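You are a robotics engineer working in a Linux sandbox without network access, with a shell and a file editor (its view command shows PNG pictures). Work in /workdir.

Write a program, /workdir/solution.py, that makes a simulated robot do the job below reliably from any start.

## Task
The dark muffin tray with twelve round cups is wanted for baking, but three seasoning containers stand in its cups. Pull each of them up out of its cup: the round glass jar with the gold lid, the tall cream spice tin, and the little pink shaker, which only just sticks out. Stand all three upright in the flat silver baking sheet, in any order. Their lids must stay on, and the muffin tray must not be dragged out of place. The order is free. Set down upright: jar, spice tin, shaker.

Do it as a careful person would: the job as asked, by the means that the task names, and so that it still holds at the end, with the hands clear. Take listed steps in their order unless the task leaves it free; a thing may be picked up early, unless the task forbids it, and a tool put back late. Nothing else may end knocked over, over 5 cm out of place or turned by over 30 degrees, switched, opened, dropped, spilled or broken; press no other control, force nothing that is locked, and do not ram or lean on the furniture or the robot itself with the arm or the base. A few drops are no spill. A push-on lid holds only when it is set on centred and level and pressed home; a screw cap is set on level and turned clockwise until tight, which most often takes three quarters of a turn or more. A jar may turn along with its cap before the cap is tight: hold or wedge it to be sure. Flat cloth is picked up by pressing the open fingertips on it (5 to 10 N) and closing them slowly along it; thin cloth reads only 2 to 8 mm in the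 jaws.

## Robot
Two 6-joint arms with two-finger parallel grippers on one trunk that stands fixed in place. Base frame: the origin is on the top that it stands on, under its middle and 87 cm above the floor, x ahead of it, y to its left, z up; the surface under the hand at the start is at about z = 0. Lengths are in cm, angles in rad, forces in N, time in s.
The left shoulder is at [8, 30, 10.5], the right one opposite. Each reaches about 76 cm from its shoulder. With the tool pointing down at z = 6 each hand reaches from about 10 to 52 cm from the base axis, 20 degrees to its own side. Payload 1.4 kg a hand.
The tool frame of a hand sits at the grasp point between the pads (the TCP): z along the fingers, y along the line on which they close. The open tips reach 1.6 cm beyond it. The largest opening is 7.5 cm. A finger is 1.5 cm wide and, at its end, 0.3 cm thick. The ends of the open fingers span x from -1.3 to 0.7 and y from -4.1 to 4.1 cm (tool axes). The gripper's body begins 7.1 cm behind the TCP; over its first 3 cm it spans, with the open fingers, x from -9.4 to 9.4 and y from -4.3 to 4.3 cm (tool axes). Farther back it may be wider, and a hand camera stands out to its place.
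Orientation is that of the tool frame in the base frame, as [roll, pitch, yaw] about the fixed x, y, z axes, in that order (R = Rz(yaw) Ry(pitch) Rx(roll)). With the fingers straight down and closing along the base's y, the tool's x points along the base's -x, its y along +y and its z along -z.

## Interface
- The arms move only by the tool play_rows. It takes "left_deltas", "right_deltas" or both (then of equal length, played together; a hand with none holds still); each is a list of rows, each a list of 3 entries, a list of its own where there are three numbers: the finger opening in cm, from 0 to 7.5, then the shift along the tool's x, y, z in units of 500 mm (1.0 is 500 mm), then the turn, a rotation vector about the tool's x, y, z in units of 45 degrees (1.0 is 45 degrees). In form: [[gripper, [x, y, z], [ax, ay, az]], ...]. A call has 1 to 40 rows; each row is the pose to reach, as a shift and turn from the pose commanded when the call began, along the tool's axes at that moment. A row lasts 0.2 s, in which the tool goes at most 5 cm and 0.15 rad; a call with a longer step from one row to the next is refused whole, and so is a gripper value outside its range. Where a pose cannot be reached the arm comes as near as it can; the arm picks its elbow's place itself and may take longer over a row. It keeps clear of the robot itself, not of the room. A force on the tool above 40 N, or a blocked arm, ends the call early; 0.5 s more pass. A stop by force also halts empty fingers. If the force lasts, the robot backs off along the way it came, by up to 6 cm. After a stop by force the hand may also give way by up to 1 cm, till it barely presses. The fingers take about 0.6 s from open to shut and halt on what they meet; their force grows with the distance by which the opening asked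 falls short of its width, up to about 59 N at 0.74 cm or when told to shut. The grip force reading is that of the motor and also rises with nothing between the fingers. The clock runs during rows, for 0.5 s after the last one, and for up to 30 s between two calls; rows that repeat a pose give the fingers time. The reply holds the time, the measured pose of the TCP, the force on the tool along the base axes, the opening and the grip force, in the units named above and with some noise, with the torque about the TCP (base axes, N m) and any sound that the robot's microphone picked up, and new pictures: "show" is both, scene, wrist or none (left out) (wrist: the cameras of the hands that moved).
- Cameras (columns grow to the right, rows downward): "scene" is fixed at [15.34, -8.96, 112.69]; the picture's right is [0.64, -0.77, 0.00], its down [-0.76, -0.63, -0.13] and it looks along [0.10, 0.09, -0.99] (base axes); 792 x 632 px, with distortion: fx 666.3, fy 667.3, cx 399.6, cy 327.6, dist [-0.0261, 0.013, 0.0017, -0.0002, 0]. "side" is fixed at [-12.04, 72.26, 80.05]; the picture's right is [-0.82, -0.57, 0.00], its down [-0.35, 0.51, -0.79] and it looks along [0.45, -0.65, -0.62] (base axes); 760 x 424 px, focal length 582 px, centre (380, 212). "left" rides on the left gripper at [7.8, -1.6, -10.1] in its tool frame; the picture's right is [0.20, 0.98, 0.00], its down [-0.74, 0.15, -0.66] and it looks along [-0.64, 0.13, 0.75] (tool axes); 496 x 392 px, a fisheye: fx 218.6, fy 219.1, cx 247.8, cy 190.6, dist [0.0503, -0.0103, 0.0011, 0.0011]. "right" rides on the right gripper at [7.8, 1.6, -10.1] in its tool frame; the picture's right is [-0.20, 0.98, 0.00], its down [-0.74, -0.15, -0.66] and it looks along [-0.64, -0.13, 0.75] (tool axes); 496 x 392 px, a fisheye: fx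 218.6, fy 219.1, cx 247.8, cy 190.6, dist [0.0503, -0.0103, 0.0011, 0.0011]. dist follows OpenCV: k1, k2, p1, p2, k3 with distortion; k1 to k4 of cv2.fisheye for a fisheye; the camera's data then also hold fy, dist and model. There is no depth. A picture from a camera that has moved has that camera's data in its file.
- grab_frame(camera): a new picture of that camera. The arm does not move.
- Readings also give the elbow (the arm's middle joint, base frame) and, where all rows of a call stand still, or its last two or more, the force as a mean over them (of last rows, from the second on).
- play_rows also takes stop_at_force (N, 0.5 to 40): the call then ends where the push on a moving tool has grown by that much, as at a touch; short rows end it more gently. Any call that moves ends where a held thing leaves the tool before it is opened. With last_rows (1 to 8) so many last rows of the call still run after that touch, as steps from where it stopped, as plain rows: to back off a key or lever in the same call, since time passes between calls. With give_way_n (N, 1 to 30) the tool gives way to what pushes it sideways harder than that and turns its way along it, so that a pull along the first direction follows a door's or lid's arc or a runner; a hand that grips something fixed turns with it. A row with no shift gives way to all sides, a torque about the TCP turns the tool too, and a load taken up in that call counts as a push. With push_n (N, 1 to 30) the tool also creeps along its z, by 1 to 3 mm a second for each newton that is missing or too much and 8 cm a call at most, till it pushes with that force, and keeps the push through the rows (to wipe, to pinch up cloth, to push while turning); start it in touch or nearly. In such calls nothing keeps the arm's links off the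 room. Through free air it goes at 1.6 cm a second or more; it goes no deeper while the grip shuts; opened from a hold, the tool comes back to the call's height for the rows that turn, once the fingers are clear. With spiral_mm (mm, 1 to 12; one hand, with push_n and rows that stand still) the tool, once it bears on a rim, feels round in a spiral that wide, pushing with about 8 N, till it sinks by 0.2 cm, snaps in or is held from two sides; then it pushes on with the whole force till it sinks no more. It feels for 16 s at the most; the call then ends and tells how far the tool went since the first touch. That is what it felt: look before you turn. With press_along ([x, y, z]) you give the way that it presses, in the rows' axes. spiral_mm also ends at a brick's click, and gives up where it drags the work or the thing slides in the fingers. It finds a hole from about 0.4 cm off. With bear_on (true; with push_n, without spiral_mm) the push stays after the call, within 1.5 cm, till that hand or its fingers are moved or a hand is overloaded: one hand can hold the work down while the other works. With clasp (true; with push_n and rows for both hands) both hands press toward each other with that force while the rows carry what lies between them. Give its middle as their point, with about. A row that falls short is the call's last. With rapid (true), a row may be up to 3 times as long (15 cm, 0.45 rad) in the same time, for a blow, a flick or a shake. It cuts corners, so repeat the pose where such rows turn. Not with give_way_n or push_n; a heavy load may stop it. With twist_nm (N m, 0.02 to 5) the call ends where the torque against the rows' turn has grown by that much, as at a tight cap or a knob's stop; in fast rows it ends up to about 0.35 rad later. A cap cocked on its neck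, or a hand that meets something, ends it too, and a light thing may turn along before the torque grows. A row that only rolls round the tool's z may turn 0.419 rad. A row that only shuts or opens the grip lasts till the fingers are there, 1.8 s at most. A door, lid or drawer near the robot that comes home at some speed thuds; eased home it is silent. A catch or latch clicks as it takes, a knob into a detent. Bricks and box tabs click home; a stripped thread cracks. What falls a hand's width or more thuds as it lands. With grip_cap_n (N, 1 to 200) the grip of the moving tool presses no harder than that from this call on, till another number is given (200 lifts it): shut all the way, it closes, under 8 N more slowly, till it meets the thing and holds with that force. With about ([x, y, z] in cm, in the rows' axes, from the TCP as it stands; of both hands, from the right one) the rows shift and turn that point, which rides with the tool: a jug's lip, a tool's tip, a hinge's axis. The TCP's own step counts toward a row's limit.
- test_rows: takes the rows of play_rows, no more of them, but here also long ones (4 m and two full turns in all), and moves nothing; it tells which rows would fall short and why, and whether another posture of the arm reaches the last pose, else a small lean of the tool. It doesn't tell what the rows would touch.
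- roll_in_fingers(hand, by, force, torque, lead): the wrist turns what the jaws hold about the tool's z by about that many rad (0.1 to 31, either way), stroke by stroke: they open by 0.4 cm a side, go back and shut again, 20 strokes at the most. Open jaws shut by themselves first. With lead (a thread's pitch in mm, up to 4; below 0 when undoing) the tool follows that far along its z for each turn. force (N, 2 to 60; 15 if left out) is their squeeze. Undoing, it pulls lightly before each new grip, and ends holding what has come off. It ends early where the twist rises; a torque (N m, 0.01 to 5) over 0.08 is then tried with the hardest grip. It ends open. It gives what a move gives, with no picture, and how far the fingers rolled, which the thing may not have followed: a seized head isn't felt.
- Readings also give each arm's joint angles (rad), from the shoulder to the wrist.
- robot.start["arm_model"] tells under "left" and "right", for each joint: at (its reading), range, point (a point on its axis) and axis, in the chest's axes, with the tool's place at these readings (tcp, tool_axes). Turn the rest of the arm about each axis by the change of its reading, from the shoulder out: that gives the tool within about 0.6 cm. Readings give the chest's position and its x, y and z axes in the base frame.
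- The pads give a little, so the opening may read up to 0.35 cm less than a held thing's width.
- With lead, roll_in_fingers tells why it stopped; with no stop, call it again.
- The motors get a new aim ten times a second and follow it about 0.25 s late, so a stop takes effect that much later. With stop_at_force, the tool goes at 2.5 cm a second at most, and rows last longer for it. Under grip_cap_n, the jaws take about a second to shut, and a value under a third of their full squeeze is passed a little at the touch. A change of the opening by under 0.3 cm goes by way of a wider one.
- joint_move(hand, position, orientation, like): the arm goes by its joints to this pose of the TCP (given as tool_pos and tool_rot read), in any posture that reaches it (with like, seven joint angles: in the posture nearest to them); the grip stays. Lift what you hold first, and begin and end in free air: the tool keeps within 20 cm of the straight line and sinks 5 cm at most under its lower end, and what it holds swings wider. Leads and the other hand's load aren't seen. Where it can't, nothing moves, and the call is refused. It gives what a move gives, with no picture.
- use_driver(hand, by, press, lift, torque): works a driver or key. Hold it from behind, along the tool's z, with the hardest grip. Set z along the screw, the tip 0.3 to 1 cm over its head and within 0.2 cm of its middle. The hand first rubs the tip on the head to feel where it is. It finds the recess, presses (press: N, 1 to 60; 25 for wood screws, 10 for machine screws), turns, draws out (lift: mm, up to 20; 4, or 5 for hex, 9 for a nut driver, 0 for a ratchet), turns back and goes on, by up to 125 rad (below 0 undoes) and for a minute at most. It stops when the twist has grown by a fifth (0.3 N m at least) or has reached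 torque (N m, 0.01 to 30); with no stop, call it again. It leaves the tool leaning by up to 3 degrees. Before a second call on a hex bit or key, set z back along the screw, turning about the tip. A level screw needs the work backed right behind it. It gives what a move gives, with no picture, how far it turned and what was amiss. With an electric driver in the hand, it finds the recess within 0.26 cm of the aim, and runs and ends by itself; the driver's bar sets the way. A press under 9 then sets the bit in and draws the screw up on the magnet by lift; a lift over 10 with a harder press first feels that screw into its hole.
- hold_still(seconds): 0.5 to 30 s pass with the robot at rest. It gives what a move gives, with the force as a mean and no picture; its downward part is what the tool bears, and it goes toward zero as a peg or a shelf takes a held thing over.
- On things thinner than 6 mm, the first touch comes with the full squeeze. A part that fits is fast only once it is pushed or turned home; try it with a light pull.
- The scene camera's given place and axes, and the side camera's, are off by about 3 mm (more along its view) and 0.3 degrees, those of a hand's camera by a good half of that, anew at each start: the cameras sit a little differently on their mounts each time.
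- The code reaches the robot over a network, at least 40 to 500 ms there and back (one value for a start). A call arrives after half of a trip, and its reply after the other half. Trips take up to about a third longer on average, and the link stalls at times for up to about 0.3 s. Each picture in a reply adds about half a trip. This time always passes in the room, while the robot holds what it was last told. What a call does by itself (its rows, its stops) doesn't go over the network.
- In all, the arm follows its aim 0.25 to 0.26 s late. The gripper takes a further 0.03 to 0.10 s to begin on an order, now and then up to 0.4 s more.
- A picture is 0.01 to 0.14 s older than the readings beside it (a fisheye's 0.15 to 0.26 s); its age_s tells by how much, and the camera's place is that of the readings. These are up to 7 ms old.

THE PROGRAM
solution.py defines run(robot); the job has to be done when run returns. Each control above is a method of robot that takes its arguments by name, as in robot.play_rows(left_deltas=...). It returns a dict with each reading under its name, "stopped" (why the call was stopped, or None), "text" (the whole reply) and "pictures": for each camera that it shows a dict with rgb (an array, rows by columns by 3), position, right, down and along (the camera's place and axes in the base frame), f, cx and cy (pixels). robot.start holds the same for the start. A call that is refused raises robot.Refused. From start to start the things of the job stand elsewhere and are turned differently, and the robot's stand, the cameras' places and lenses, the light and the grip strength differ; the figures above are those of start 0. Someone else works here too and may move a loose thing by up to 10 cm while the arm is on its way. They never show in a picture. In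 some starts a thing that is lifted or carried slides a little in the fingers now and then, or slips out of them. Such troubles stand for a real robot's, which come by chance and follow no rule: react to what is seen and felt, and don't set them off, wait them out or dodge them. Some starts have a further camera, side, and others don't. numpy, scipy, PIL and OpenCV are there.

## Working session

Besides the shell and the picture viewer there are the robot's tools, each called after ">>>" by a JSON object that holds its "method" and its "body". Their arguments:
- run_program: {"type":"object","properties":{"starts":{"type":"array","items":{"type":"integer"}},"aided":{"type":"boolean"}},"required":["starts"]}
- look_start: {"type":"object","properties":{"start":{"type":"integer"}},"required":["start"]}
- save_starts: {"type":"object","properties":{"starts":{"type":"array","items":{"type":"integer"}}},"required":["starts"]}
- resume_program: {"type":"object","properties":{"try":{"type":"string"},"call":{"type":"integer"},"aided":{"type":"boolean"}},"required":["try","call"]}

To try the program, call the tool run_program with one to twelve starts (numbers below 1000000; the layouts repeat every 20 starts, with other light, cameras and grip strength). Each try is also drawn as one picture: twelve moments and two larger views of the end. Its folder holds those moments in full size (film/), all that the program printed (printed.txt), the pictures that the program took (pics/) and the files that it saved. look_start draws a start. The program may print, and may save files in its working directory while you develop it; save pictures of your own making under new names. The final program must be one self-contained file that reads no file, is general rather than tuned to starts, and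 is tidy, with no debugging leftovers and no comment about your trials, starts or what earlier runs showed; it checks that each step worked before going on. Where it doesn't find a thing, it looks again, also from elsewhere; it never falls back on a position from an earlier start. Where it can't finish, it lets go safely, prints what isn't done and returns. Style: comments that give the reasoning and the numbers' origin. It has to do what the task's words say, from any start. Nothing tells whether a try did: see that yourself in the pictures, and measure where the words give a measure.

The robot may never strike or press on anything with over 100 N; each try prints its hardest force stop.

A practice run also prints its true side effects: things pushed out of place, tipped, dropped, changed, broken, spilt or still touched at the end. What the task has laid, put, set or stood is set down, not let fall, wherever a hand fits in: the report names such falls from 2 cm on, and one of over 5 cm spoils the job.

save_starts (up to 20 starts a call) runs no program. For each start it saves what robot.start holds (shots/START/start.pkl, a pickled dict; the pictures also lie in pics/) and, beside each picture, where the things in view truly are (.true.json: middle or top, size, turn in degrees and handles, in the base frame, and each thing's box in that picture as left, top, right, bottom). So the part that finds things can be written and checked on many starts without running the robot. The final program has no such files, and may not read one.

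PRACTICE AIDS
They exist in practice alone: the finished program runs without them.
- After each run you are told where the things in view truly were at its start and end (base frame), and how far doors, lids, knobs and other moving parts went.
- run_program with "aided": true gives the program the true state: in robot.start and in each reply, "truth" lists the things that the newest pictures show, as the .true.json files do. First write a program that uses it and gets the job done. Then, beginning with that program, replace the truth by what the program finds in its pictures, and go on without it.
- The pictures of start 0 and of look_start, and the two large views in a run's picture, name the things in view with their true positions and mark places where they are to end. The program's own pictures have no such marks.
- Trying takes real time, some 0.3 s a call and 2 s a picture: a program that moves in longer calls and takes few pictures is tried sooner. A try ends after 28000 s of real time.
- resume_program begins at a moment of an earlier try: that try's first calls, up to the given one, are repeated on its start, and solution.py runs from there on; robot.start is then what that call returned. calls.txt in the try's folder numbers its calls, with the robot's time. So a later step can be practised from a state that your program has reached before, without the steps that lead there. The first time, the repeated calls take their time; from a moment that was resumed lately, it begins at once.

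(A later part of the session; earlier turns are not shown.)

```bash
cd /workdir && cat src/p3_plan.py
```

```text
# ------------------------------------------------------------------ planning

RESERVE = 0.7        # of reach, kept for the corrections that the hand's camera will ask for
TIGHT = 0.8          # least gap to anything that is not to be touched
ROOMY = 4.0          # gaps under this count against a plan
LOOK_BACK = 10.0     # the hand looks at a thing from this far back, with its tips still clear of it
CLEARANCE = 2.3      # under a carried thing: room to slide a little, but no height to fall from
STANDS = 20 * DEG    # a thing that leans more than this has toppled


def gaps(arm, tool, opening, world, fingers_low=False):
    """For tool poses: the reserve of reach, the wrist's yaw, and the least gap round arm and hand.

    With fingers_low the fingers may come close to the ground, and into a cup as they do round the shaker.
    """
    reserve, yaw, joints = arm.solve(arm.as_read(tool))
    links, link_radii = arm.arm_balls(joints)
    hand, fingers = arm.hand_balls(), arm.finger_balls(opening)
    centres = np.concatenate([links, tool.place(np.concatenate([hand, fingers])[:, :3])], -2)
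    radii = np.concatenate([link_radii, hand[:, 3], fingers[:, 3]])
    ground = from_ground(world, centres) + 0.5       # heights are better known than places
    if fingers_low:
        corners = tool.place(finger_corners(opening).reshape(-1, 3))
        clear = (corners[..., 2] - ground_height(world, corners)).min(-1) > 0.35
        ground[..., -len(fingers):] = np.where(clear, np.inf, 0)[..., None]
    gap = np.minimum(from_things(world, centres), ground)
    gap[..., len(link_radii):] = np.minimum(gap[..., len(link_radii):], from_robot(arm, centres[..., len(link_radii):, :]))
    return reserve, yaw, (gap - radii).min(-1)


def from_robot(arm, points):
    mast = np.hypot(points[..., 0], points[..., 1]) - MAST_RADIUS
    mount = np.hypot(points[..., 0] - arm.base[0], np.abs(points[..., 1]) - abs(arm.base[1])) - SHOULDER_RADIUS
    return np.minimum(mast, mount)


def strain(reserve, yaw, gap=ROOMY):
    """Cost of a pose: infinite where it won't do, and growing as reach or room run out."""
    cost = 0.4 * np.maximum(ROOMY - gap, 0) ** 2 + 0.5 * np.maximum(3 - reserve, 0) ** 2 + 3 * yaw ** 2
    return np.where((reserve > RESERVE) & (gap > TIGHT), cost, np.inf)


def lift_needed(world, points):
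    """How far a load with these points has to rise to be carried clear of the tray and the sheet's rim."""
    top = np.where(outside(world.tray.local(points), TRAY_HALF) < 2, TRAY_TOP, SHEET_TOP)
    return np.maximum(top + CLEARANCE - points[..., 2], 0).max(-1)


def lifted(kind, pose, world):
    return pose.shifted(UP * lift_needed(world, pose.place(skin(kind)))[..., None])


def station_cost(arm, kind, poses, grips, opening, world):
    """Cost of holding a thing in these poses, of coming or leaving along the fingers, and of lifting it."""
    tool = poses @ grips
    stations = [tool, tool.backed(LOOK_BACK / 2), tool.backed(LOOK_BACK), lifted(kind, poses, world) @ grips]
    return np.max([strain(*gaps(arm, station, opening, world, fingers_low=True)) for station in stations], 0)


def arc(arm, start, goal, share, bulges):
    """Tool poses at shares of the way round the arm's base; a row for each outward bulge in the middle."""
    swing = share * wrap(arm.bearing(goal.at) - arm.bearing(start.at))
    bearing = arm.bearing(start.at) + swing
    distance = (arm.distance(start.at) * (1 - share) + arm.distance(goal.at) * share
                + np.outer(bulges, np.sin(np.pi * share)))
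    at = np.stack([arm.base[0] + distance * np.cos(bearing), arm.base[1] + distance * np.sin(bearing),
                   0 * distance + start.at[2] * (1 - share) + goal.at[2] * share], -1)
    # The hand swings round with the arm; only what is left of its turn is spread over the way.
    rest = turn_between(start.axes, about_z(-swing[-1]) @ goal.axes)
    return Pose(at, np.broadcast_to(about_z(swing) @ turned(share[:, None] * rest) @ start.axes, at.shape + (3,)))


def route(arm, start, goal, opening, world, load=None):
    """The cost of the lowest and shortest roomy way between two tool poses, and that way or None.

    `load` is the points of a held thing, in tool axes.
    """
    share = np.linspace(0, 1, 41)
    ways = arc(arm, start, goal, np.clip((share - 0.06) / 0.88, 0, 1), (0, -5, 5, -10, 10, -16, -24))
    if load is not None:
        needed = ways.at[..., 2] + lift_needed(world, ways.place(load))
        needed = np.where(needed > ways.at[..., 2], needed, 0)
        smooth = uniform_filter1d(maximum_filter1d(np.maximum(needed, ways.at[..., 2].min()), 5), 5, mode="nearest")
        ways.at[:, 1:-1, 2] = np.maximum(ways.at[..., 2], smooth)[:, 1:-1]
    best_cost, best = np.inf, None
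    for rise, ramp in [(0, 1), *itertools.product((2, 4, 7, 10, 14), (0.06, 0.3))]:
        rise_cost = rise * (0.3 if load is None else 1.0)
        if rise_cost + 0.1 * np.linalg.norm(goal.at - start.at) >= best_cost:
            break
        raised = np.clip(np.minimum(share, 1 - share) / ramp, 0, 1)
        way = ways.shifted(UP * (raised * np.maximum(min(start.at[2], goal.at[2]) + rise - ways.at[..., 2], 0))[..., None])
        reserve, _, gap = gaps(arm, way, opening, world)
        if load is not None:
            points = way.place(load)
            gap = np.minimum(gap, np.minimum(from_things(world, points), from_robot(arm, points)).min(-1))
        cost = (0.1 * np.linalg.norm(np.diff(way.at, axis=1), axis=2).sum(1) + rise_cost
                + 1.5 * np.maximum(ROOMY - gap.min(1), 0) ** 2 + 2 * np.mean(np.maximum(ROOMY - gap, 0) ** 2, 1))
        # A way may begin in a tight place, as long as it gets no tighter.
        cost[(reserve.min(1) < min(RESERVE / 2, reserve[0, 0] - 0.1)) | (gap.min(1) < min(TIGHT, gap[0, 0] - 0.1))] = np.inf
        if cost.min() < best_cost:
            best_cost, best = cost.min(), way[cost.argmin()]
    return best_cost, best


@dataclass
class Move:
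    """How one thing gets from where it is to its spot."""
    cost: float
    kind: Kind
    arm: Linkage
    width: float       # of the thing between the jaws
    grip: Pose         # the tool, in the thing's frame
    spot: Pose = None  # the thing, set down
    interim: bool = False      # whether the spot may be off the sheet

    @property
    def opening(self):
        return min(self.width + self.kind.play, FULL_OPENING)

    @property
    def parting(self):
        """The jaws open wider to let go, as the relieved arm springs aside by up to half a centimetre."""
        return min(self.opening + 1, FULL_OPENING)

    @property
    def safe_lean(self):
        """It would topple once its middle passes over its foot's edge; two thirds of that lean are safe."""
        return 2 / 3 * np.arctan2(sum(self.kind.half) - self.width / 2, self.kind.height / 2)

    @property
    def load(self):
        return self.grip.inverse().place(skin(self.kind))


def grasps(arm, kind, world):
    """Ways for this arm to take hold of a thing, the easiest first, as moves that have no spot yet.

    The jaws close across the thing's axis. On a standing thing the fingers lean outward: pointing
    straight down, a hand reaches neither far nor high enough. A toppled thing is taken aslant from its
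    lid's end, so that the hand comes from above both while it lies and once it stands.
    """
    pose = world.things[kind]
    depth = 0.0 if kind.is_round else PINCH       # the round jar needs the middle of the pads
    holds = kind.hold + np.array([0, 0.6, 1.2])
    if tilt_of(pose) < STANDS:
        rows = itertools.product(np.arange(10, 61, 5) * DEG, holds, (depth,))
    else:
        rows = itertools.product(np.r_[-70:-19:10, 20:71:10] * DEG, holds, (depth, depth + 0.7))
    lean, hold, back = np.array(list(rows)).T
    heading = np.arange(0, 360, 15 if kind.is_round else 90) * DEG
    widths = 2 * np.where(np.abs(np.cos(heading)) > 0.5, kind.half[1], kind.half[0])
    pinches = UP * hold[:, None, None] - kind.short * np.sign(lean)[:, None, None] * about_z(heading)[..., 0]
    grips = leaning(pinches, heading, lean[:, None]).backed(back[:, None, None])
    cost = 25 * (np.abs(lean) - kind.lean) ** 2 + 12 * (hold - kind.hold) + 3 * (back - depth)
    # The narrow way round leaves the jaws more play and gives the pads the broad faces.
    cost = cost[:, None] + 8 * (widths - widths.min())
    for width in set(widths):
        opening = min(width + kind.play, FULL_OPENING)
        cost[:, widths == width] += station_cost(arm, kind, pose, grips[:, widths == width], opening, world.without(kind))
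    moves = [Move(cost[row, column], kind, arm, widths[column], grips[row, column])
             for row, column in enumerate(cost.argmin(1)) if np.isfinite(cost[row, column])]
    return sorted(moves, key=lambda move: move.cost)


def beyond_counter(world, places):
    """How far places lie outside the ground that is sure to be counter: under the robot, under the
    middles of the sheet and the tray, and so also between them."""
    sure = cv2.convexHull(np.float32([world.sheet.at[:2], world.tray.at[:2], (0, 40), (0, -40)]))
    return np.array([max(-cv2.pointPolygonTest(sure, (float(x), float(y)), True), 0) for x, y, _ in places])


def sheet_spots(kind, world):
    """Places for a thing's foot on the sheet, at least 2 cm from its wall, and what speaks against each."""
    room = np.array(SHEET_FLOOR_HALF) - np.hypot(*kind.half) / (np.sqrt(2) if kind.is_round else 1) - 2.0
    grid = np.array([(u, v, SHEET_FLOOR) for u in np.linspace(-room[0], room[0], 13)
                     for v in np.linspace(-room[1], room[1], 7)])
    spots = world.sheet.place(grid)
    # The sheet may jut over the counter's edge, and weight out there would tip it.
    return spots, 0.5 * np.maximum(2.5 + outside(grid, room), 0) ** 2 + 0.1 * beyond_counter(world, spots) ** 2


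def interim_spots(kind, world):
    """Places to leave a thing for a new grip: on the tray between four cups, and on the counter.

    A cup centres the round jar too; the tin would come down on a narrow ledge there and tip.
    """
    on_tray = [(u, v, TRAY_TOP) for u in (-8, 0, 8) for v in (-8.25 / 2, 8.25 / 2)]
    on_tray += [(u, v, CUP_SEAT) for u, v in CUPS if kind.is_round]
    counter = np.array(list(itertools.product(range(12, 61, 4), range(-48, 49, 4), [0.0])))
    margin = np.minimum(outside(world.tray.local(counter), TRAY_HALF), outside(world.sheet.local(counter), SHEET_HALF))
    free = (margin > max(kind.half) + 2) & (beyond_counter(world, counter) == 0)
    return np.concatenate([world.tray.place(np.array(on_tray)), counter[free]])


def spots_for(kind, world, near, interim):
    """Free places to stand a thing on, and their costs. With `interim` being near counts most, on the sheet or not."""
    spots, cost = sheet_spots(kind, world)
    if interim:
        more = interim_spots(kind, world)
        spots, cost = np.concatenate([spots, more]), np.append(cost, np.full(len(more), 6.0))
    apart = from_things(world, spots + UP * 2) - max(kind.half)
    cost += 0.3 * np.maximum(7 - apart, 0) ** 2 + (0.6 if interim else 0.1) * np.linalg.norm(spots - near, axis=1)
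    return spots[apart > 2.5], cost[apart > 2.5]


def releases(move, spots, spot_cost, world, askew=0.0, count=4):
    """The move with each of the few best of these spots. The thing may lean by `askew` along the jaws."""
    pointing = np.arctan2(move.grip.axes[1, 2], move.grip.axes[0, 2])
    yaws = move.arm.bearing(spots)[:, None] - pointing + np.arange(0, 360, 15) * DEG
    poses = standing(*spots.T[..., None], yaws) @ Pose(np.zeros(3), turned(move.grip.axes[:, 1] * askew))
    cost = spot_cost[:, None] + 0 * yaws
    # Reach alone is quick to tell, so only the best by that get the full check.
    quick = cost + strain(*move.arm.solve(poses @ move.grip)[:2])
    picks = np.unravel_index(np.argsort(quick, axis=None)[:250], quick.shape)
    poses = poses[picks]
    cost = cost[picks] + station_cost(move.arm, move.kind, poses, move.grip, move.parting, world)
    found = []
    while len(found) < count and np.isfinite(cost).any():
        found.append(replace(move, cost=move.cost + cost.min(), spot=poses[cost.argmin()]))
        cost[np.linalg.norm(poses.at - found[-1].spot.at, axis=1) < 5] = np.inf
    return found


def carry_route(move, start, world):
    """The cost of carrying the thing from the tool pose `start` to over its spot, and the way."""
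    return route(move.arm, start, lifted(move.kind, move.spot, world) @ move.grip, move.width, world, move.load)


def with_routes(moves, pose, world, tries=6):
    """The first few of these moves, for a thing at `pose`, that have a way between; the easiest first."""
    found = []
    for move in sorted(moves, key=lambda move: move.cost):
        cost = carry_route(move, lifted(move.kind, pose, world) @ move.grip, world)[0]
        cost += move.cost - 0.1 * np.linalg.norm(move.spot.at - pose.at)      # the distance was in it already
        if np.isfinite(cost):
            found.append(replace(move, cost=cost))
        if len(found) == tries:
            break
    return sorted(found, key=lambda move: move.cost)


def moves_for(arms, kind, world, interim=False):
    """Ways for one arm to stand a thing on the sheet, or with `interim` near it, each on another spot."""
    pose, others, moves, distinct = world.things[kind], world.without(kind), [], []
    spots = spots_for(kind, others, world.sheet.at if interim else pose.at, interim)
    for grasp in sorted((grasp for arm in arms for grasp in grasps(arm, kind, world)), key=lambda move: move.cost):
        if len(moves) < 16:
            moves += releases(replace(grasp, interim=interim), *spots, others)
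    for move in with_routes(moves, pose, others):
        if all(np.linalg.norm(move.spot.at - better.spot.at) > 5 for better in distinct):
            distinct.append(move)
    return distinct


def plan(arms, kinds, world, choices=3):
    """Moves for these things, in the order that gets most of them done, and that most easily.

    A few spots are weighed for the first, as the one that is easiest for it may be in the way of the rest.
    """
    options = [[]]
    for kind in kinds:
        rest = [k for k in kinds if k is not kind]
        for move in moves_for(arms, kind, world)[:choices]:
            # Fingers in the shaker's cup may nudge the tray, on which the tin stands none too firmly.
            move.cost += 4 * (kind is SHAKER and TIN in rest)
            options.append([move] + plan(arms, rest, world.with_thing(kind, move.spot), 1))
    return min(options, key=lambda moves: (-len(moves), sum(m.cost for m in moves)))
```

```bash
cd /workdir && cat src/p4_act.py
```

```text
# ------------------------------------------------------------------ moving a hand

GRIP = 60.0          # glass, tin and hard plastic bear the full squeeze; a cap makes the jaws close slowly
BRISK, STEADY, GENTLE = 3.5, 2.5, 1.0      # cm a row: empty in the open, carrying, and close to things
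FEELER = 0.4         # a step when feeling for a surface; friction would swallow a shorter one


class Trouble(Exception):
    """A step did not turn out as planned."""


@contextmanager
def going_on():
    """Report a trouble, and go on after the block."""
    try:
        yield
    except Trouble as trouble:
        print(f"Trouble: {trouble}.")


class Hand:
    def __init__(self, robot, side):
        self.robot, self.side, self.reply = robot, side, robot.start
        self.arm = Linkage(side, robot.start)
        self.order = FULL_OPENING      # what the jaws are told
        self.parked = self.heard_pop = False

    @property
    def read(self):
        return tool_reading(self.reply, self.side)

    @property
    def pose(self):
        return self.arm.as_true(self.read)

    @property
    def opening(self):
        return self.reply[f"{self.side}_opening"]

    @property
    def borne(self):
        """The upward force on the tool."""
        return self.reply[f"{self.side}_contact_force"][2]

    def holds(self):
        """Whether there is something between the jaws. A grip that has gone slack is shut again first."""
        if self.order == 0 and self.reply[f"{self.side}_gripper_force"] < GRIP / 3:
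            self.set_jaws(0)
        return self.order == 0 and self.opening > 1.5

    def play(self, goals, **options):
        """A row for each goal, given as it should read. The rows count from where the tool was last
        told to be, so taking them from where it is makes up for the sag of the soft joints."""
        steps = self.read.inverse() @ goals
        turns = Rotation.from_matrix(steps.axes).as_rotvec() / (45 * DEG)
        rows = [[float(self.order), (shift / 50).tolist(), turn.tolist()] for shift, turn in zip(steps.at, turns)]
        try:
            self.reply = self.robot.play_rows(**{f"{self.side}_deltas": rows}, **options)
        except self.robot.Refused as refusal:
            raise Trouble(f"a move was refused: {refusal}")
        dev_step(self, goals[-1])  # DEV
        self.parked, heard = False, str(self.reply.get("heard"))
        if "pop" in heard or "snap" in heard:       # a lid pops as it comes loose, and snaps as it goes home
            self.heard_pop = heard.rfind("pop") > heard.rfind("snap")
        if self.reply["stopped"]:
            raise Trouble(f"the {self.side} hand was stopped: {self.reply['stopped']}")

    def follow(self, way, pace):
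        """Go to a pose, or along many, easing in and out."""
        now = self.pose
        at = np.concatenate([[now.at], way.at.reshape(-1, 3)])
        axes = Rotation.from_matrix(np.concatenate([[now.axes], way.axes.reshape(-1, 3, 3)]))
        # A row may go 5 cm or turn 0.15 rad, so a radian counts as 35 cm.
        lengths = np.maximum(np.linalg.norm(np.diff(at, axis=0), axis=1), 35 * (axes[:-1].inv() * axes[1:]).magnitude())
        run = np.concatenate([[0], np.cumsum(lengths + 1e-6)])
        share = np.linspace(0, 1, int(1.4 * run[-1] / pace) + 3)[1:]
        marks = np.minimum(share - 0.4 * np.sin(2 * np.pi * share) / (2 * np.pi), 1) * run[-1]
        goals = self.arm.as_read(Pose(np.stack([np.interp(marks, run, at[:, k]) for k in range(3)], -1),
                                      Slerp(run, axes)(marks).as_matrix()))
        while len(goals.at):
            self.play(goals[:40])
            # A row that is out of reach ends the call, but those after it may well be in reach again.
            nearest = np.linalg.norm(goals.at[:40] - self.read.at, axis=1).argmin()
            goals = goals[nearest + 1 if "out of reach" in self.reply["text"] else 40:]
        if np.linalg.norm(self.pose.at - at[-1]) > 3:
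            raise Trouble(f"the {self.side} hand fell short of its goal")

    def step_down(self):
        """One feeling step, with a row of rest after it. Tells how far the tool sank."""
        before = self.read
        self.play(before[None][[0, 0, 0]].shifted(np.outer((0.5, 1, 1), -UP * FEELER)))
        return before.at[2] - self.read.at[2]

    def feel_down(self, depth):
        """Step down, by `depth` at most, till the tool or its load bears on something. Tells whether it does.

        Where the arm is stiff a touch shows as force, and where it is soft as a step that comes short.
        A millimetre short counts as a newton; friction alone brings the two to less than 3.
        """
        forces = [self.borne]
        for _ in range(round(depth / FEELER)):
            short = FEELER - self.step_down()
            if self.borne - np.median(forces) + 10 * short > 4:
                return True
            forces.append(self.borne)
        return False

    def set_jaws(self, opening):
        self.order = opening
        self.play(self.read[None][[0] * 6], grip_cap_n=GRIP)

    def picture(self, mask_fingers=True):
        picture = Picture(self.robot.grab_frame(camera=self.side)["pictures"][self.side])
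        cover_own_hand(picture, self.read, self.opening if mask_fingers else None)
        picture.pose = self.pose @ self.read.inverse() @ picture.pose
        return picture

    def look(self, world):
        """A picture whose place is put right by the tray or the sheet in it. The arm learns from that too."""
        picture, before = self.picture(), self.pose
        terms = self.arm.error_terms(self.read)
        spread = np.sqrt(np.diag(terms @ self.arm.doubt @ terms.T)) + (0.2, 0.2, 0.2, 0.01, 0.01, 0.01)
        match = match_flats(picture, world, before.at, spread)
        if match:
            true = match.motion.inverse() @ before
            error = np.append(true.at - before.at, turn_between(before.axes, true.axes))
            dev('look', '%.2f' % match.support, np.round(error[:3], 2), np.round(error[3:] / DEG, 1))  # DEV
            self.arm.learn(self.read, error, match.information)
            picture.pose = self.pose @ before.inverse() @ picture.pose
        else:  # DEV
            dev('look FAILED')  # DEV
        return picture


def out_from(arm, bearing, distance, z, lean):
    """Tool poses at a bearing and a distance from the arm's base, leaning outward."""
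    bearing, distance, z = np.broadcast_arrays(bearing, distance, z)
    return leaning(np.append(arm.base, 0) + distance[..., None] * about_z(bearing)[..., 0] + z[..., None] * UP, bearing, lean)


def legs(way, longest):
    """A way cut into pieces of about the same length."""
    run = np.cumsum(np.linalg.norm(np.diff(way.at, axis=0, prepend=way.at[:1]), axis=1))
    piece = np.floor(run / (run[-1] + 1e-6) * np.ceil(run[-1] / longest))
    return [way[piece == number] for number in np.unique(piece)]


# ------------------------------------------------------------------ the job

HIGH = 23.0          # a hand up here is well clear of the tallest container, which ends at 13.2
ATTEMPTS = 5         # at each thing
# A thing that has slid down in the fingers would drag, so the hand looks at it after this much of the way.
# The heavy jar slides farthest.
LEG = {JAR: 10.0, TIN: 25.0, SHAKER: 25.0}


def is_done(kind, world):
    """Whether a thing stands upright, wholly on the sheet's floor."""
    pose = world.things[kind]
    return tilt_of(pose) < 8 * DEG and outside(world.sheet.local(pose.place(skin(kind)[:8])), SHEET_FLOOR_HALF).max() < 0.3


class Job:
    def __init__(self, robot):
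        self.robot = robot
        self.hands = {side: Hand(robot, side) for side in ("left", "right")}
        self.world = World(NOWHERE, NOWHERE)
        self.unseen, self.loose_lids = set(KINDS), set()
        self.first_scene = None

    # -------------------------------------------------------------- moving an empty hand

    def travel(self, hand, goal):
        """Go to a pose by a free way. While something is unaccounted for, only up high is sure to be free."""
        arm = hand.arm
        way = None if self.unseen and goal.at[2] == HIGH else route(arm, hand.pose, goal, FULL_OPENING, self.world)[1]
        if way is None and goal.at[2] == HIGH:
            raised = out_from(arm, arm.bearing(hand.pose.at), min(arm.distance(hand.pose.at), 45), HIGH, 40 * DEG)
            way = arc(arm, raised, goal, np.linspace(0, 1, 20), [0])[0]
        if way is None:
            raise Trouble(f"the {hand.side} hand has no free way")
        hand.follow(way, BRISK)

    def park(self, but=None):
        """Swing the arms out to their sides, out of each other's way and of the scene camera's."""
        for hand in self.hands.values():
            if hand is not but and not hand.parked:
                self.travel(hand, out_from(hand.arm, hand.arm.sign * 80 * DEG, 28.0, HIGH, 40 * DEG))
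                hand.parked = True

    def overlook(self, hand, place):
        """Look down on a place with a hand's camera, which sees best some 15 cm beyond the hand."""
        arm = hand.arm
        self.park(but=hand)
        distance, lean = (grid.ravel() for grid in np.meshgrid(np.arange(20, 47, 2), np.arange(15, 46, 5) * DEG))
        poses = out_from(arm, np.clip(arm.bearing(place), -60 * DEG, 60 * DEG), distance, HIGH, lean)
        reserve, yaw, gap = gaps(arm, poses, FULL_OPENING, self.world)
        cost = strain(reserve - 2, yaw, gap - 2) + 0.1 * np.abs(arm.distance(place) - 15 - distance) + 5 * lean
        if np.isfinite(cost).any():
            self.travel(hand, poses[cost.argmin()])
        return hand.look(self.world)

    # -------------------------------------------------------------- looking

    def fixed_picture(self, camera="scene"):
        picture = Picture(self.robot.grab_frame(camera=camera)["pictures"][camera])
        for hand in self.hands.values():
            cover_arm(picture, hand.arm, hand.pose)
        return picture

    def viewpoints(self):
        """Pictures of the counter from one place after another. The scene camera's sets the measure."""
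        self.park()
        scene = self.fixed_picture()
        scene.earlier, self.first_scene = self.first_scene, self.first_scene or scene
        yield scene
        if "side" in self.robot.start["pictures"]:
            side = self.fixed_picture("side")
            match = match_flats(side, self.world, self.world.tray.at, (0.6, 0.6, 0.4, 0.006, 0.006, 0.006))
            side.pose = match.motion.inverse() @ side.pose if match else side.pose
            yield side
        for hand in self.hands.values():
            for y in (0, 25, 50):
                yield self.overlook(hand, np.array([35.0, hand.arm.sign * y, 0]))
                if y == 0:
                    yield self.fixed_picture()      # the arm is no longer over what it may have hidden

    def follow_flats(self, pictures):
        """Find the tray and the sheet anew. Tells whether both were seen, and whether either has moved."""
        old = self.world
        tray = find_flat(pictures, TRAY_OUTLINE, old.tray)
        sheet = find_flat(pictures, SHEET_OUTLINE, old.sheet, tray or old.tray)
        self.world = old.with_flats(tray or old.tray, sheet or old.sheet)
        moved = not (close_to(old.tray, self.world.tray, 0.8, 2 * DEG) and close_to(old.sheet, self.world.sheet, 0.8, 2 * DEG))
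        return bool(tray and sheet), moved

    def survey(self):
        """Find everything, from as many places as that takes."""
        pictures, flats_seen, missing = [], False, list(KINDS)
        for picture in self.viewpoints():
            pictures.append(picture)
            waiting, flats_seen = not flats_seen, flats_seen or self.follow_flats(pictures)[0]
            for view in () if not flats_seen else pictures if waiting else [picture]:
                for kind in list(missing):
                    pose = find_thing(view, kind, self.world)
                    if pose:
                        self.world.things[kind] = pose
                        missing.remove(kind)
            self.unseen = set(missing)
            dev_world(self)  # DEV
            if not missing:
                return
        if not flats_seen:
            raise Trouble("the muffin tray or the baking sheet is nowhere to be seen")

    # -------------------------------------------------------------- taking

    def take(self, hand, move):
        """Close in on a thing, looking twice on the way, and grip it."""
        kind = move.kind
        self.park(but=hand)
        hand.order = move.opening
        dev_tag('pre')  # DEV
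        self.travel(hand, (self.world.things[kind] @ move.grip).backed(LOOK_BACK))
        scene = self.fixed_picture()
        if self.follow_flats([scene])[1]:
            raise Trouble("the tray or the sheet has been moved")
        for back in (5.5, 1.0):
            picture, guess = hand.look(self.world), self.world.things[kind]
            spread = (0.3, 0.3, 0.1, 0.03, 0.03, 0.06) if tilt_of(guess) < STANDS else (0.4, 0.4, 0.3, 0.06, 0.06, 0.06)
            pose, support, _ = refine([scene, picture], kind, guess, self.world, spread)
            dev('thing', '%.2f' % support, '%d' % explained(picture, kind, pose[None], 0.8)[0], dev_error(self, kind, pose))  # DEV
            if support < 0.45:
                raise Trouble(f"the {kind.name} is not where it was")
            self.world.things[kind] = pose
            dev_tag('mid' if back > 2 else 'in')  # DEV
            hand.follow((pose @ move.grip).backed(back), 1.5 if back > 2 else GENTLE)
        hand.follow(pose @ move.grip, GENTLE / 2)
        dev_tag('grip')  # DEV
        hand.set_jaws(0)
        # The pads give, so the opening reads up to 0.35 cm less than the width.
        if not (hand.holds() and move.width - 0.8 < hand.opening < move.width + 0.7):
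            raise Trouble(f"the jaws closed to {hand.opening:.1f} cm on the {kind.name}")

    def check_hold(self, hand, move):
        """Bring the move's grip up to date, for the thing may have slid or swung in the fingers."""
        if not hand.holds():
            raise Trouble(f"the {move.kind.name} has slipped out")
        tool = hand.pose
        pose = pose_in_hand(hand.picture(mask_fingers=False), move.kind, tool, tool @ move.grip.inverse(), self.world)
        self.world.things[move.kind], move.grip = pose, pose.inverse() @ tool
        dev('held', np.round(move.grip.at, 1), 'tilt %d' % (tilt_of(pose) / DEG), dev_error(self, move.kind, pose))  # DEV

    # -------------------------------------------------------------- carrying and setting down

    def way_to_spot(self, hand, move):
        """The way to over the move's spot. It gets another if that no longer suits the grip or the sheet."""
        others, pose = self.world.without(move.kind), hand.pose @ move.grip.inverse()
        if move.spot and np.isfinite(station_cost(hand.arm, move.kind, move.spot, move.grip, move.parting, others)):
            way = carry_route(move, hand.pose, others)[1]
            if way:
                return way
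        spots = spots_for(move.kind, others, pose.at, move.interim)
        # Where the arm can't hold it quite upright, a little lean will do: it rocks back onto its foot.
        for share in (0, -0.4, 0.4, -0.7, 0.7):
            for found in with_routes(releases(replace(move, cost=0), *spots, others, share * move.safe_lean), pose, others):
                move.spot, way = found.spot, carry_route(found, hand.pose, others)[1]
                dev('new spot', np.round(move.spot.at, 1), share)  # DEV
                if way:
                    return way
        raise Trouble(f"there is no way to stand the {move.kind.name} down")

    def keeps_its_place(self, hand, move, way, pace):
        """Take the held thing along a way, leg by leg, for as long as it stays put in the fingers."""
        kind, grip = move.kind, move.grip
        for leg in legs(way, LEG[kind]):
            hand.follow(leg, pace)
            self.check_hold(hand, move)
            if not move.interim and move.grip.backed(-PINCH).at[2] > kind.height - kind.lid - 0.9:
                raise Trouble(f"the {kind.name} has slid down almost to its lid")
            if not close_to(grip, move.grip, 0.8, 7 * DEG):
                return False
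        return True

    def carry(self, hand, move):
        """Lift the held thing straight up, take it to just over its spot, and see that the sheet is still there."""
        for _ in range(6):
            dev_tag('lift')  # DEV
            rise = lift_needed(self.world, hand.pose.place(move.load))
            if rise > 0.7 and not self.keeps_its_place(hand, move, hand.pose.shifted(UP * rise)[None], GENTLE):
                continue
            dev_tag('carry')  # DEV
            if self.keeps_its_place(hand, move, self.way_to_spot(hand, move), STEADY):
                if not self.follow_flats([self.fixed_picture()])[1]:
                    return
                move.spot = None
        raise Trouble(f"the {move.kind.name} does not come to rest over its spot")

    def lower(self, hand, move):
        """Lower the held thing onto its spot. The hand keeps its attitude, which is known to be in reach."""
        dev_tag('down')  # DEV
        pose = hand.pose @ move.grip.inverse()
        # The hand's height and the thing's place in it are each known to about 0.6 cm.
        hand.follow(hand.pose.shifted(middle_of(move.kind, move.spot).at + UP * 1.6 - middle_of(move.kind, pose).at), GENTLE)
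        if not hand.feel_down(4.8):
            raise Trouble(f"the {move.kind.name} does not touch down")

    def stand(self, hand, move):
        """Bring the held thing to its spot, and let go once it is sure to stay upright."""
        for _ in range(3):
            self.carry(hand, move)
            self.lower(hand, move)
            self.check_hold(hand, move)
            pose, ground = self.world.things[move.kind], move.spot.at[2]
            if tilt_of(pose) < move.safe_lean and pose.place(skin(move.kind))[:, 2].min() < ground + 1.3:
                self.world.things[move.kind] = standing(*pose.at[:2], ground, pose.yaw)
                hand.set_jaws(move.parting)
                return
        raise Trouble(f"the {move.kind.name} keeps coming down askew")

    def stand_nearby(self, hand, move):
        move.spot, move.interim = None, True
        self.check_hold(hand, move)
        self.stand(hand, move)

    def lay_down(self, hand, move):
        """The last resort: lower the thing as it is onto whatever is below, so that it does not fall."""
        pose = hand.pose @ move.grip.inverse()
        move.spot = at_rest(move.kind, middle_of(move.kind, pose).at[None], pose.axes[None], self.world)[0]
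        self.world.things[move.kind] = move.spot
        self.lower(hand, move)

    def press_lid(self, hand, kind):
        """Press a lid that has popped home again, with the shut fingertips."""
        dev_tag('press')  # DEV
        pose = self.world.things[kind]
        tips = leaning(pose.at + UP * (kind.height + 3), hand.arm.bearing(pose.at), np.arange(15, 61, 5) * DEG)
        tools = tips.backed(FINGER_TIPS)
        cost = strain(*gaps(hand.arm, tools, FULL_OPENING, self.world)) + 0.5 * np.arange(len(tools.at))
        if tilt_of(pose) > STANDS or not np.isfinite(cost).any():
            raise Trouble(f"the lid of the {kind.name} can't be pressed")
        hand.order, above = FULL_OPENING, tools[cost.argmin()]
        self.travel(hand, above)
        hand.set_jaws(0)
        hand.feel_down(3.6)
        for _ in range(4):       # it goes home at about 12 N
            if hand.heard_pop and hand.borne < 16:
                hand.step_down()
        hand.follow(above, GENTLE)
        hand.set_jaws(FULL_OPENING)

    # -------------------------------------------------------------- all of it

    def transfer(self, move):
        """One attempt at one thing. Whatever comes of it, the hand ends empty and clear of it."""
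        hand, kind = self.hands[move.arm.side], move.kind
        dev('==', kind.name, hand.side, 'lean %d' % (np.arccos(-(self.world.things[kind] @ move.grip).axes[2, 2]) / DEG), 'w', move.width, 'interim' * move.interim)  # DEV
        hand.heard_pop = kind in self.loose_lids
        with going_on():
            self.take(hand, move)
            for set_down in (self.stand, self.stand_nearby, self.lay_down):
                with going_on():
                    if hand.holds():
                        set_down(hand, move)
        with going_on():
            dev_tag('back')  # DEV
            close_by = hand.order == 0 or from_thing(kind, self.world.things[kind], hand.pose.at) < 4
            if hand.order == 0:
                hand.set_jaws(move.opening)
            if close_by:
                hand.follow(hand.pose.backed(LOOK_BACK), 1.5)
            if hand.heard_pop:
                self.press_lid(hand, kind)
        self.loose_lids = self.loose_lids | {kind} if hand.heard_pop else self.loose_lids - {kind}

    def next_move(self, kinds):
        """The first move of the best plan. A thing that no arm can take all the way goes part of it."""
        arms = [hand.arm for hand in self.hands.values()]
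        moves = plan(arms, kinds, self.world)
        moves = moves or [move for kind in kinds for move in moves_for(arms, kind, self.world, interim=True)]
        return moves[0] if moves else None

    def left_to_do(self):
        return [kind for kind in KINDS if kind in self.unseen or not is_done(kind, self.world)]

    def work(self):
        dev_tag('survey')  # DEV
        self.survey()
        # A hand is up to 2 cm and 6 degrees from where it reads. A look at the tray tells by how much.
        for hand in self.hands.values():
            dev_tag('over')  # DEV
            with going_on():
                self.overlook(hand, self.world.tray.at)
        attempts = dict.fromkeys(KINDS, 0)
        while move := self.next_move([k for k in self.left_to_do() if k not in self.unseen and attempts[k] < ATTEMPTS]):
            attempts[move.kind] += 1
            self.transfer(move)
            dev_tag('survey')  # DEV
            with going_on():
                self.park()
            self.survey()
        self.park()


def run(robot):
    robot = dev_begin(robot)  # DEV
    job = Job(robot)
    try:
        job.work()
    except Trouble as trouble:
        print(f"Giving up: {trouble}.")
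    except Exception:  # DEV
        dev_crash()  # DEV
    for kind in job.left_to_do():
        print(f"Not done: the {kind.name} " + ("is not to be found." if kind in job.unseen else "does not stand on the baking sheet."))
    for kind in job.loose_lids:
        print(f"Not done: the lid of the {kind.name} has come loose.")
    dev_end(job)  # DEV
```

```bash
cd /workdir && cat src/dev.py tw.py lib.py ed.py rs.py; ls; ls -d */
```

```text
import pickle as _pickle, traceback as _tb, builtins as _b, time as _time
class Recorder:
    def __init__(s, robot):
        s._r=robot; s.start=robot.start; s.Refused=robot.Refused; s.log=[('start',{},s.pack(robot.start),'start')]; s.truth={}; s.tag=''; s.note(robot.start)
    def note(s,r):
        for t in r.get('truth',[]) or []: s.truth[t['name']]=t
    def pack(s,r):
        r=dict(r); r['pictures']={k:{**p,'rgb':cv2.imencode('.png',np.asarray(p['rgb']))[1]} for k,p in r.get('pictures',{}).items()}
        return r
    def __getattr__(s,name):
        f=getattr(s._r,name)
        def call(**kw):
            r=f(**kw); s.note(r); s.log.append((name,kw,s.pack(r),s.tag)); return r
        return call
_R=None
def dev_begin(robot):
    global _R; np.set_printoptions(suppress=True,linewidth=200); _R=Recorder(robot); return _R
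def dev(*a):
    with open('detail.txt','a') as f: _b.print('%3d %-6s'%(len(_R.log)-1,_R.tag),*a,file=f)
def print(*a):
    dev('!!',*a); _b.print(*a)
def dev_tag(t): _R.tag=t
def dev_crash(): print(_tb.format_exc())
def dev_step(h,goal):
    r=h.reply; s=h.side
    dev(s[0],'t%.0f'%r['clock'],np.round(h.pose.at,1),'err',np.round(h.read.at-goal.at,2),'%.1f'%(np.linalg.norm(turn_between(goal.axes,h.read.axes))/DEG),'F',r[s+'_contact_force'],'op',r[s+'_opening'],'g',r[s+'_gripper_force'],r['stopped'] or '',r.get('sound','') or '')
def dev_error(job,k,p):
    if NAMES[k.name] not in _R.truth: return ''
    tw=true_world(_R.truth); t=tw.things[k]; off=job.world.tray.at-tw.tray.at
    return 'TRUE d%s ang %d (tilt %d)'%(np.round(middle_of(k,p).at-middle_of(k,t).at-off,1),np.arccos(np.clip(p.axes[:,2]@t.axes[:,2],-1,1))/DEG,tilt_of(t)/DEG)
def dev_world(job):
    w=job.world; dev('tray',np.round(w.tray.at[:2],1),'sheet',np.round(w.sheet.at[:2],1),'%d'%(w.sheet.yaw/DEG))
    for k,p in w.things.items(): dev('  ',k.name,'UNSEEN' if k in job.unseen else '',np.round(p.at,1),'tilt %d'%(tilt_of(p)/DEG),dev_error(job,k,p))
def dev_end(job):
    _pickle.dump(_R.log,open('log.pkl','wb'))
# truth -> World helper (dev)
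NAMES={'jar':'clove jar','spice tin':'flowered spice tin','shaker':'salt shaker'}
LIDS={'jar':'clove jar lid','spice tin':'spice tin lid','shaker':'salt shaker lid'}
def true_thing(T,k):
    t=T[NAMES[k.name]]; l=T.get(LIDS[k.name],t); c=np.array(t['centre']); d=np.array(l['centre'])-c
    tilt=t['tilt']*DEG; h=d[:2]/(np.linalg.norm(d[:2])+1e-9) if abs(np.linalg.norm(d)-k.height/2+(0.55 if k.is_round else 0))<.3 else np.zeros(2)
    z=np.r_[h*np.sin(tilt),np.cos(tilt)]; z/=np.linalg.norm(z)
    ax=np.cross(UP,z); R=turned(ax/(np.linalg.norm(ax)+1e-9)*np.arccos(z[2]))@about_z(t['yaw']*DEG)
    return Pose(c-z*t['size'][2]/2,R)
def true_world(T, old=None):
    if isinstance(T,list): T={t['name']:t for t in T}
    f=lambda t: standing(t['centre'][0],t['centre'][1],0,t['yaw']*DEG)
    return World(f(T['muffin tin']), f(T['baking tray']), {k:true_thing(T,k) for k in KINDS if NAMES[k.name] in T})
import time,sys,glob,os
from cam import *
for _f in sorted(glob.glob('/workdir/src/p*.py')): exec(compile(open(_f).read(),_f,'exec'))
exec(open('/workdir/tw.py').read())
def tool_of(r,h): return Pose(np.array(r[h+'_tool_pos']),Rotation.from_euler('xyz',r[h+'_tool_rot']).as_matrix())
def draw(pic,sets,k=2,crop=None,gamma=0.75,cov=True):
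    im=np.clip(255*(pic.rgb[:,:,::-1]/255.)**gamma,0,255).astype(np.uint8)
    im=cv2.resize(im,None,fx=k,fy=k,interpolation=cv2.INTER_CUBIC)
    if cov:
        cs,_=cv2.findContours(cv2.resize(pic.covered,None,fx=k,fy=k,interpolation=cv2.INTER_NEAREST),cv2.RETR_LIST,cv2.CHAIN_APPROX_SIMPLE); cv2.drawContours(im,cs,-1,(255,128,0),1)
    for P,col in sets:
        if P.ndim==3: P=P[:,0]
        for u,v in pic.project(P):
            if abs(u)<3000 and abs(v)<3000: cv2.circle(im,(int(round(((u+.5)*k-.5)*8)),int(round(((v+.5)*k-.5)*8))),8,col,-1,cv2.LINE_AA,3)
    return im
def mosaic(ims,n,fn,w=None):
    if w: ims=[cv2.resize(i,(w,int(w*ims[0].shape[0]/ims[0].shape[1])),interpolation=cv2.INTER_AREA) for i in ims]
    while len(ims)%n: ims.append(np.zeros_like(ims[0]))
    cv2.imwrite(fn,np.vstack([np.hstack(ims[i:i+n]) for i in range(0,len(ims),n)]))
def loadlog(d):
    L=pickle.load(open(d+'/log.pkl','rb')); out=[]; T={}; last=None
    for name,kw,r,tag in L:
        for t in r.get('truth',[]) or []: T[t['name']]=t
        if 'left_tool_pos' in r: last=r
        out.append(dict(name=name,kw=kw,r=r,tag=tag,T=dict(T),state=last))
    return out
def getpic(e,c):
    p=dict(e['r']['pictures'][c]); p['rgb']=cv2.imdecode(p['rgb'],1); return Picture(p)
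def sub(fn,a,b):
    s=open(fn).read(); assert s.count(a)==1,(fn,a,s.count(a)); open(fn,'w').write(s.replace(a,b))
def between(fn,a,b,new):
    s=open(fn).read(); i=s.index(a); j=s.index(b,i) if b else len(s); open(fn,'w').write(s[:i]+new+s[j:])
P1,P2,P3,P4=['/workdir/src/'+n for n in ('p1_base.py','p2_vision.py','p3_plan.py','p4_act.py')]
import sys,glob,re
for d in sorted(glob.glob('runs/%s_*'%sys.argv[1]),key=lambda d:int(d.split('start')[1])):
    o=''
    for l in open(d+'/detail.txt'):
        if '==' in l: w=l.split('==')[1].replace('spice ','').split(); o+=' | %s %s%s'%(w[0][:3],w[1][0],w[3])
        elif ' held ' in l:
            m=re.search(r'held \[(.*?)\] tilt (\d+)(?:.*\(tilt (\d+))?',l); o+=' %s:%s/%s'%(m[1].split()[2],m[2],m[3] or '')
        elif '!!' in l: o+=' !!'+l.split('!!')[1].strip()[:70]
        elif 'UNSEEN' in l: o+=' UNSEEN'
    print(d[9:],o)
build.sh
cam.py
ed.py
err.pkl
kin.py
lib.py
pics
rs.py
runs
shots
solution.py
src
start0
summ.py
t_39.py
t_ch.py
t_col.py
t_deep.py
t_err.py
t_err2.py
t_err3.py
t_ih.py
t_lid.py
t_lid2.py
t_pad.py
t_plan.py
t_pop.py
t_pre.py
t_sc.py
t_sh.py
t_sh2.py
t_short.py
t_slide.py
t_snd.py
t_td.py
t_v.py
t_w.py
t_x5.py
tw.py
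v
pics/
runs/
shots/
src/
start0/
v/
```

```bash
cd /workdir && cat t_ch.py; cat t_sc.py; cat cam.py; ls runs; du -sh runs
```

```text
from lib import *
cases=[]
for d in ('004_start4','007_start2','007_start4','007_start19','010_start2','011_start4'):
    L=loadlog('runs/'+d); idx=[i for i,e in enumerate(L) if e['name']=='grab_frame' and e['kw']['camera']=='scene']
    print(d,[(i,L[i]['tag'],int(L[i]['T'][NAMES['spice tin']]['tilt']),int(L[i]['T'][NAMES['jar']]['tilt'])) for i in idx if L[i]['tag'] not in ('X','pre','carry') and NAMES['jar'] in L[i]['T'] and NAMES['spice tin'] in L[i]['T']][:12])
from lib import *
np.set_printoptions(suppress=True,linewidth=200)
def err(k,p,t): return '%.1f/%d/%d'%(np.linalg.norm(middle_of(k,p).at-middle_of(k,t).at),np.arccos(min(1,p.axes[:,2]@t.axes[:,2]))/DEG,0 if k.is_round else abs(wrap(2*(p.yaw-t.yaw)))/2/DEG) if p else 'NONE'
for d in sorted(glob.glob(sys.argv[1])):
    L=loadlog(d); arms=[Linkage(h,L[0]['r']) for h in ('left','right')]
    es=[e for e in L if e['name']=='grab_frame' and e['tag']=='survey' and e['kw']['camera']=='scene']
    for e in (es[0],es[-1]):
        t0=time.time(); pic=getpic(e,'scene'); tw=true_world(e['T'])
        for a in arms: cover_arm(pic,a,tool_of(e['state'],a.side))
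        tr=find_flat([pic],TRAY_OUTLINE); sh=find_flat([pic],SHEET_OUTLINE,None,tr); w=World(tr,sh)
        o='tray %s sheet %s %.1f'%(np.round(tr.at-tw.tray.at,1)[:2],np.round(sh.at-tw.sheet.at,1)[:2],wrap(2*(sh.yaw-tw.sheet.yaw))/2/DEG)
        off=tr.at-tw.tray.at
        for k in KINDS:
            p=find_thing([pic],k,w); t=tw.things[k].shifted(off)
            if p: w.things[k]=p
            _,s,c=refine([pic],k,t,w,(0.3, 0.3, 0.05, 0.02, 0.02, 0.12))
            o+=' | %s %s (%.2f %.2f)'%(k.name[:3],err(k,p,t),s,c)
        print(d[9:],o,'%.0fs'%(time.time()-t0))
import numpy as np, cv2, pickle, json, glob
def load(i): return pickle.load(open(f'/workdir/shots/{i}/start.pkl','rb'))
def truth(i):
    T={}
    for f in sorted(glob.glob(f'/workdir/shots/{i}/pics/*.true.json')):
        for t in json.load(open(f))['things']: T.setdefault(t['name'],t)
    return T
def proj(p,X):
    X=np.atleast_2d(np.asarray(X,float))-np.asarray(p['position'])
    x,y,z=X@np.asarray(p['right']),X@np.asarray(p['down']),X@np.asarray(p['along'])
    m=p.get('model'); d=p.get('dist')
    if m=='fisheye':
        r=np.hypot(x,y); th=np.arctan2(r,z); t2=th*th
        s=th*(1+t2*(d[0]+t2*(d[1]+t2*(d[2]+t2*d[3]))))/np.maximum(r,1e-9)
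        u,v=x*s,y*s
    else:
        u,v=x/z,y/z
        if d is not None:
            r2=u*u+v*v; k=1+r2*(d[0]+r2*(d[1]+r2*d[4]))
            u,v=u*k+2*d[2]*u*v+d[3]*(r2+2*u*u), v*k+d[2]*(r2+2*v*v)+2*d[3]*u*v
    return np.stack([p['f']*u+p['cx'],p.get('fy',p['f'])*v+p['cy']],-1)
003_start0
004_start1
004_start10
004_start11
004_start13
004_start2
004_start3
004_start4
004_start5
004_start6
004_start7
004_start8
004_start9
005_start14
005_start4
006_start4
006_start5
007_start15
007_start16
007_start17
007_start18
007_start19
007_start2
007_start4
007_start5
008_start0
009_start19
009_start2
009_start22
009_start24
009_start25
009_start39
009_start4
009_start5
010_start19
010_start2
010_start22
010_start39
010_start4
010_start44
011_start19
011_start2
011_start24
011_start39
011_start4
011_start44
011_start64
012_start15
013_start17
014_start0
014_start15
014_start3
014_start4
014_start5
1.6G	runs
```

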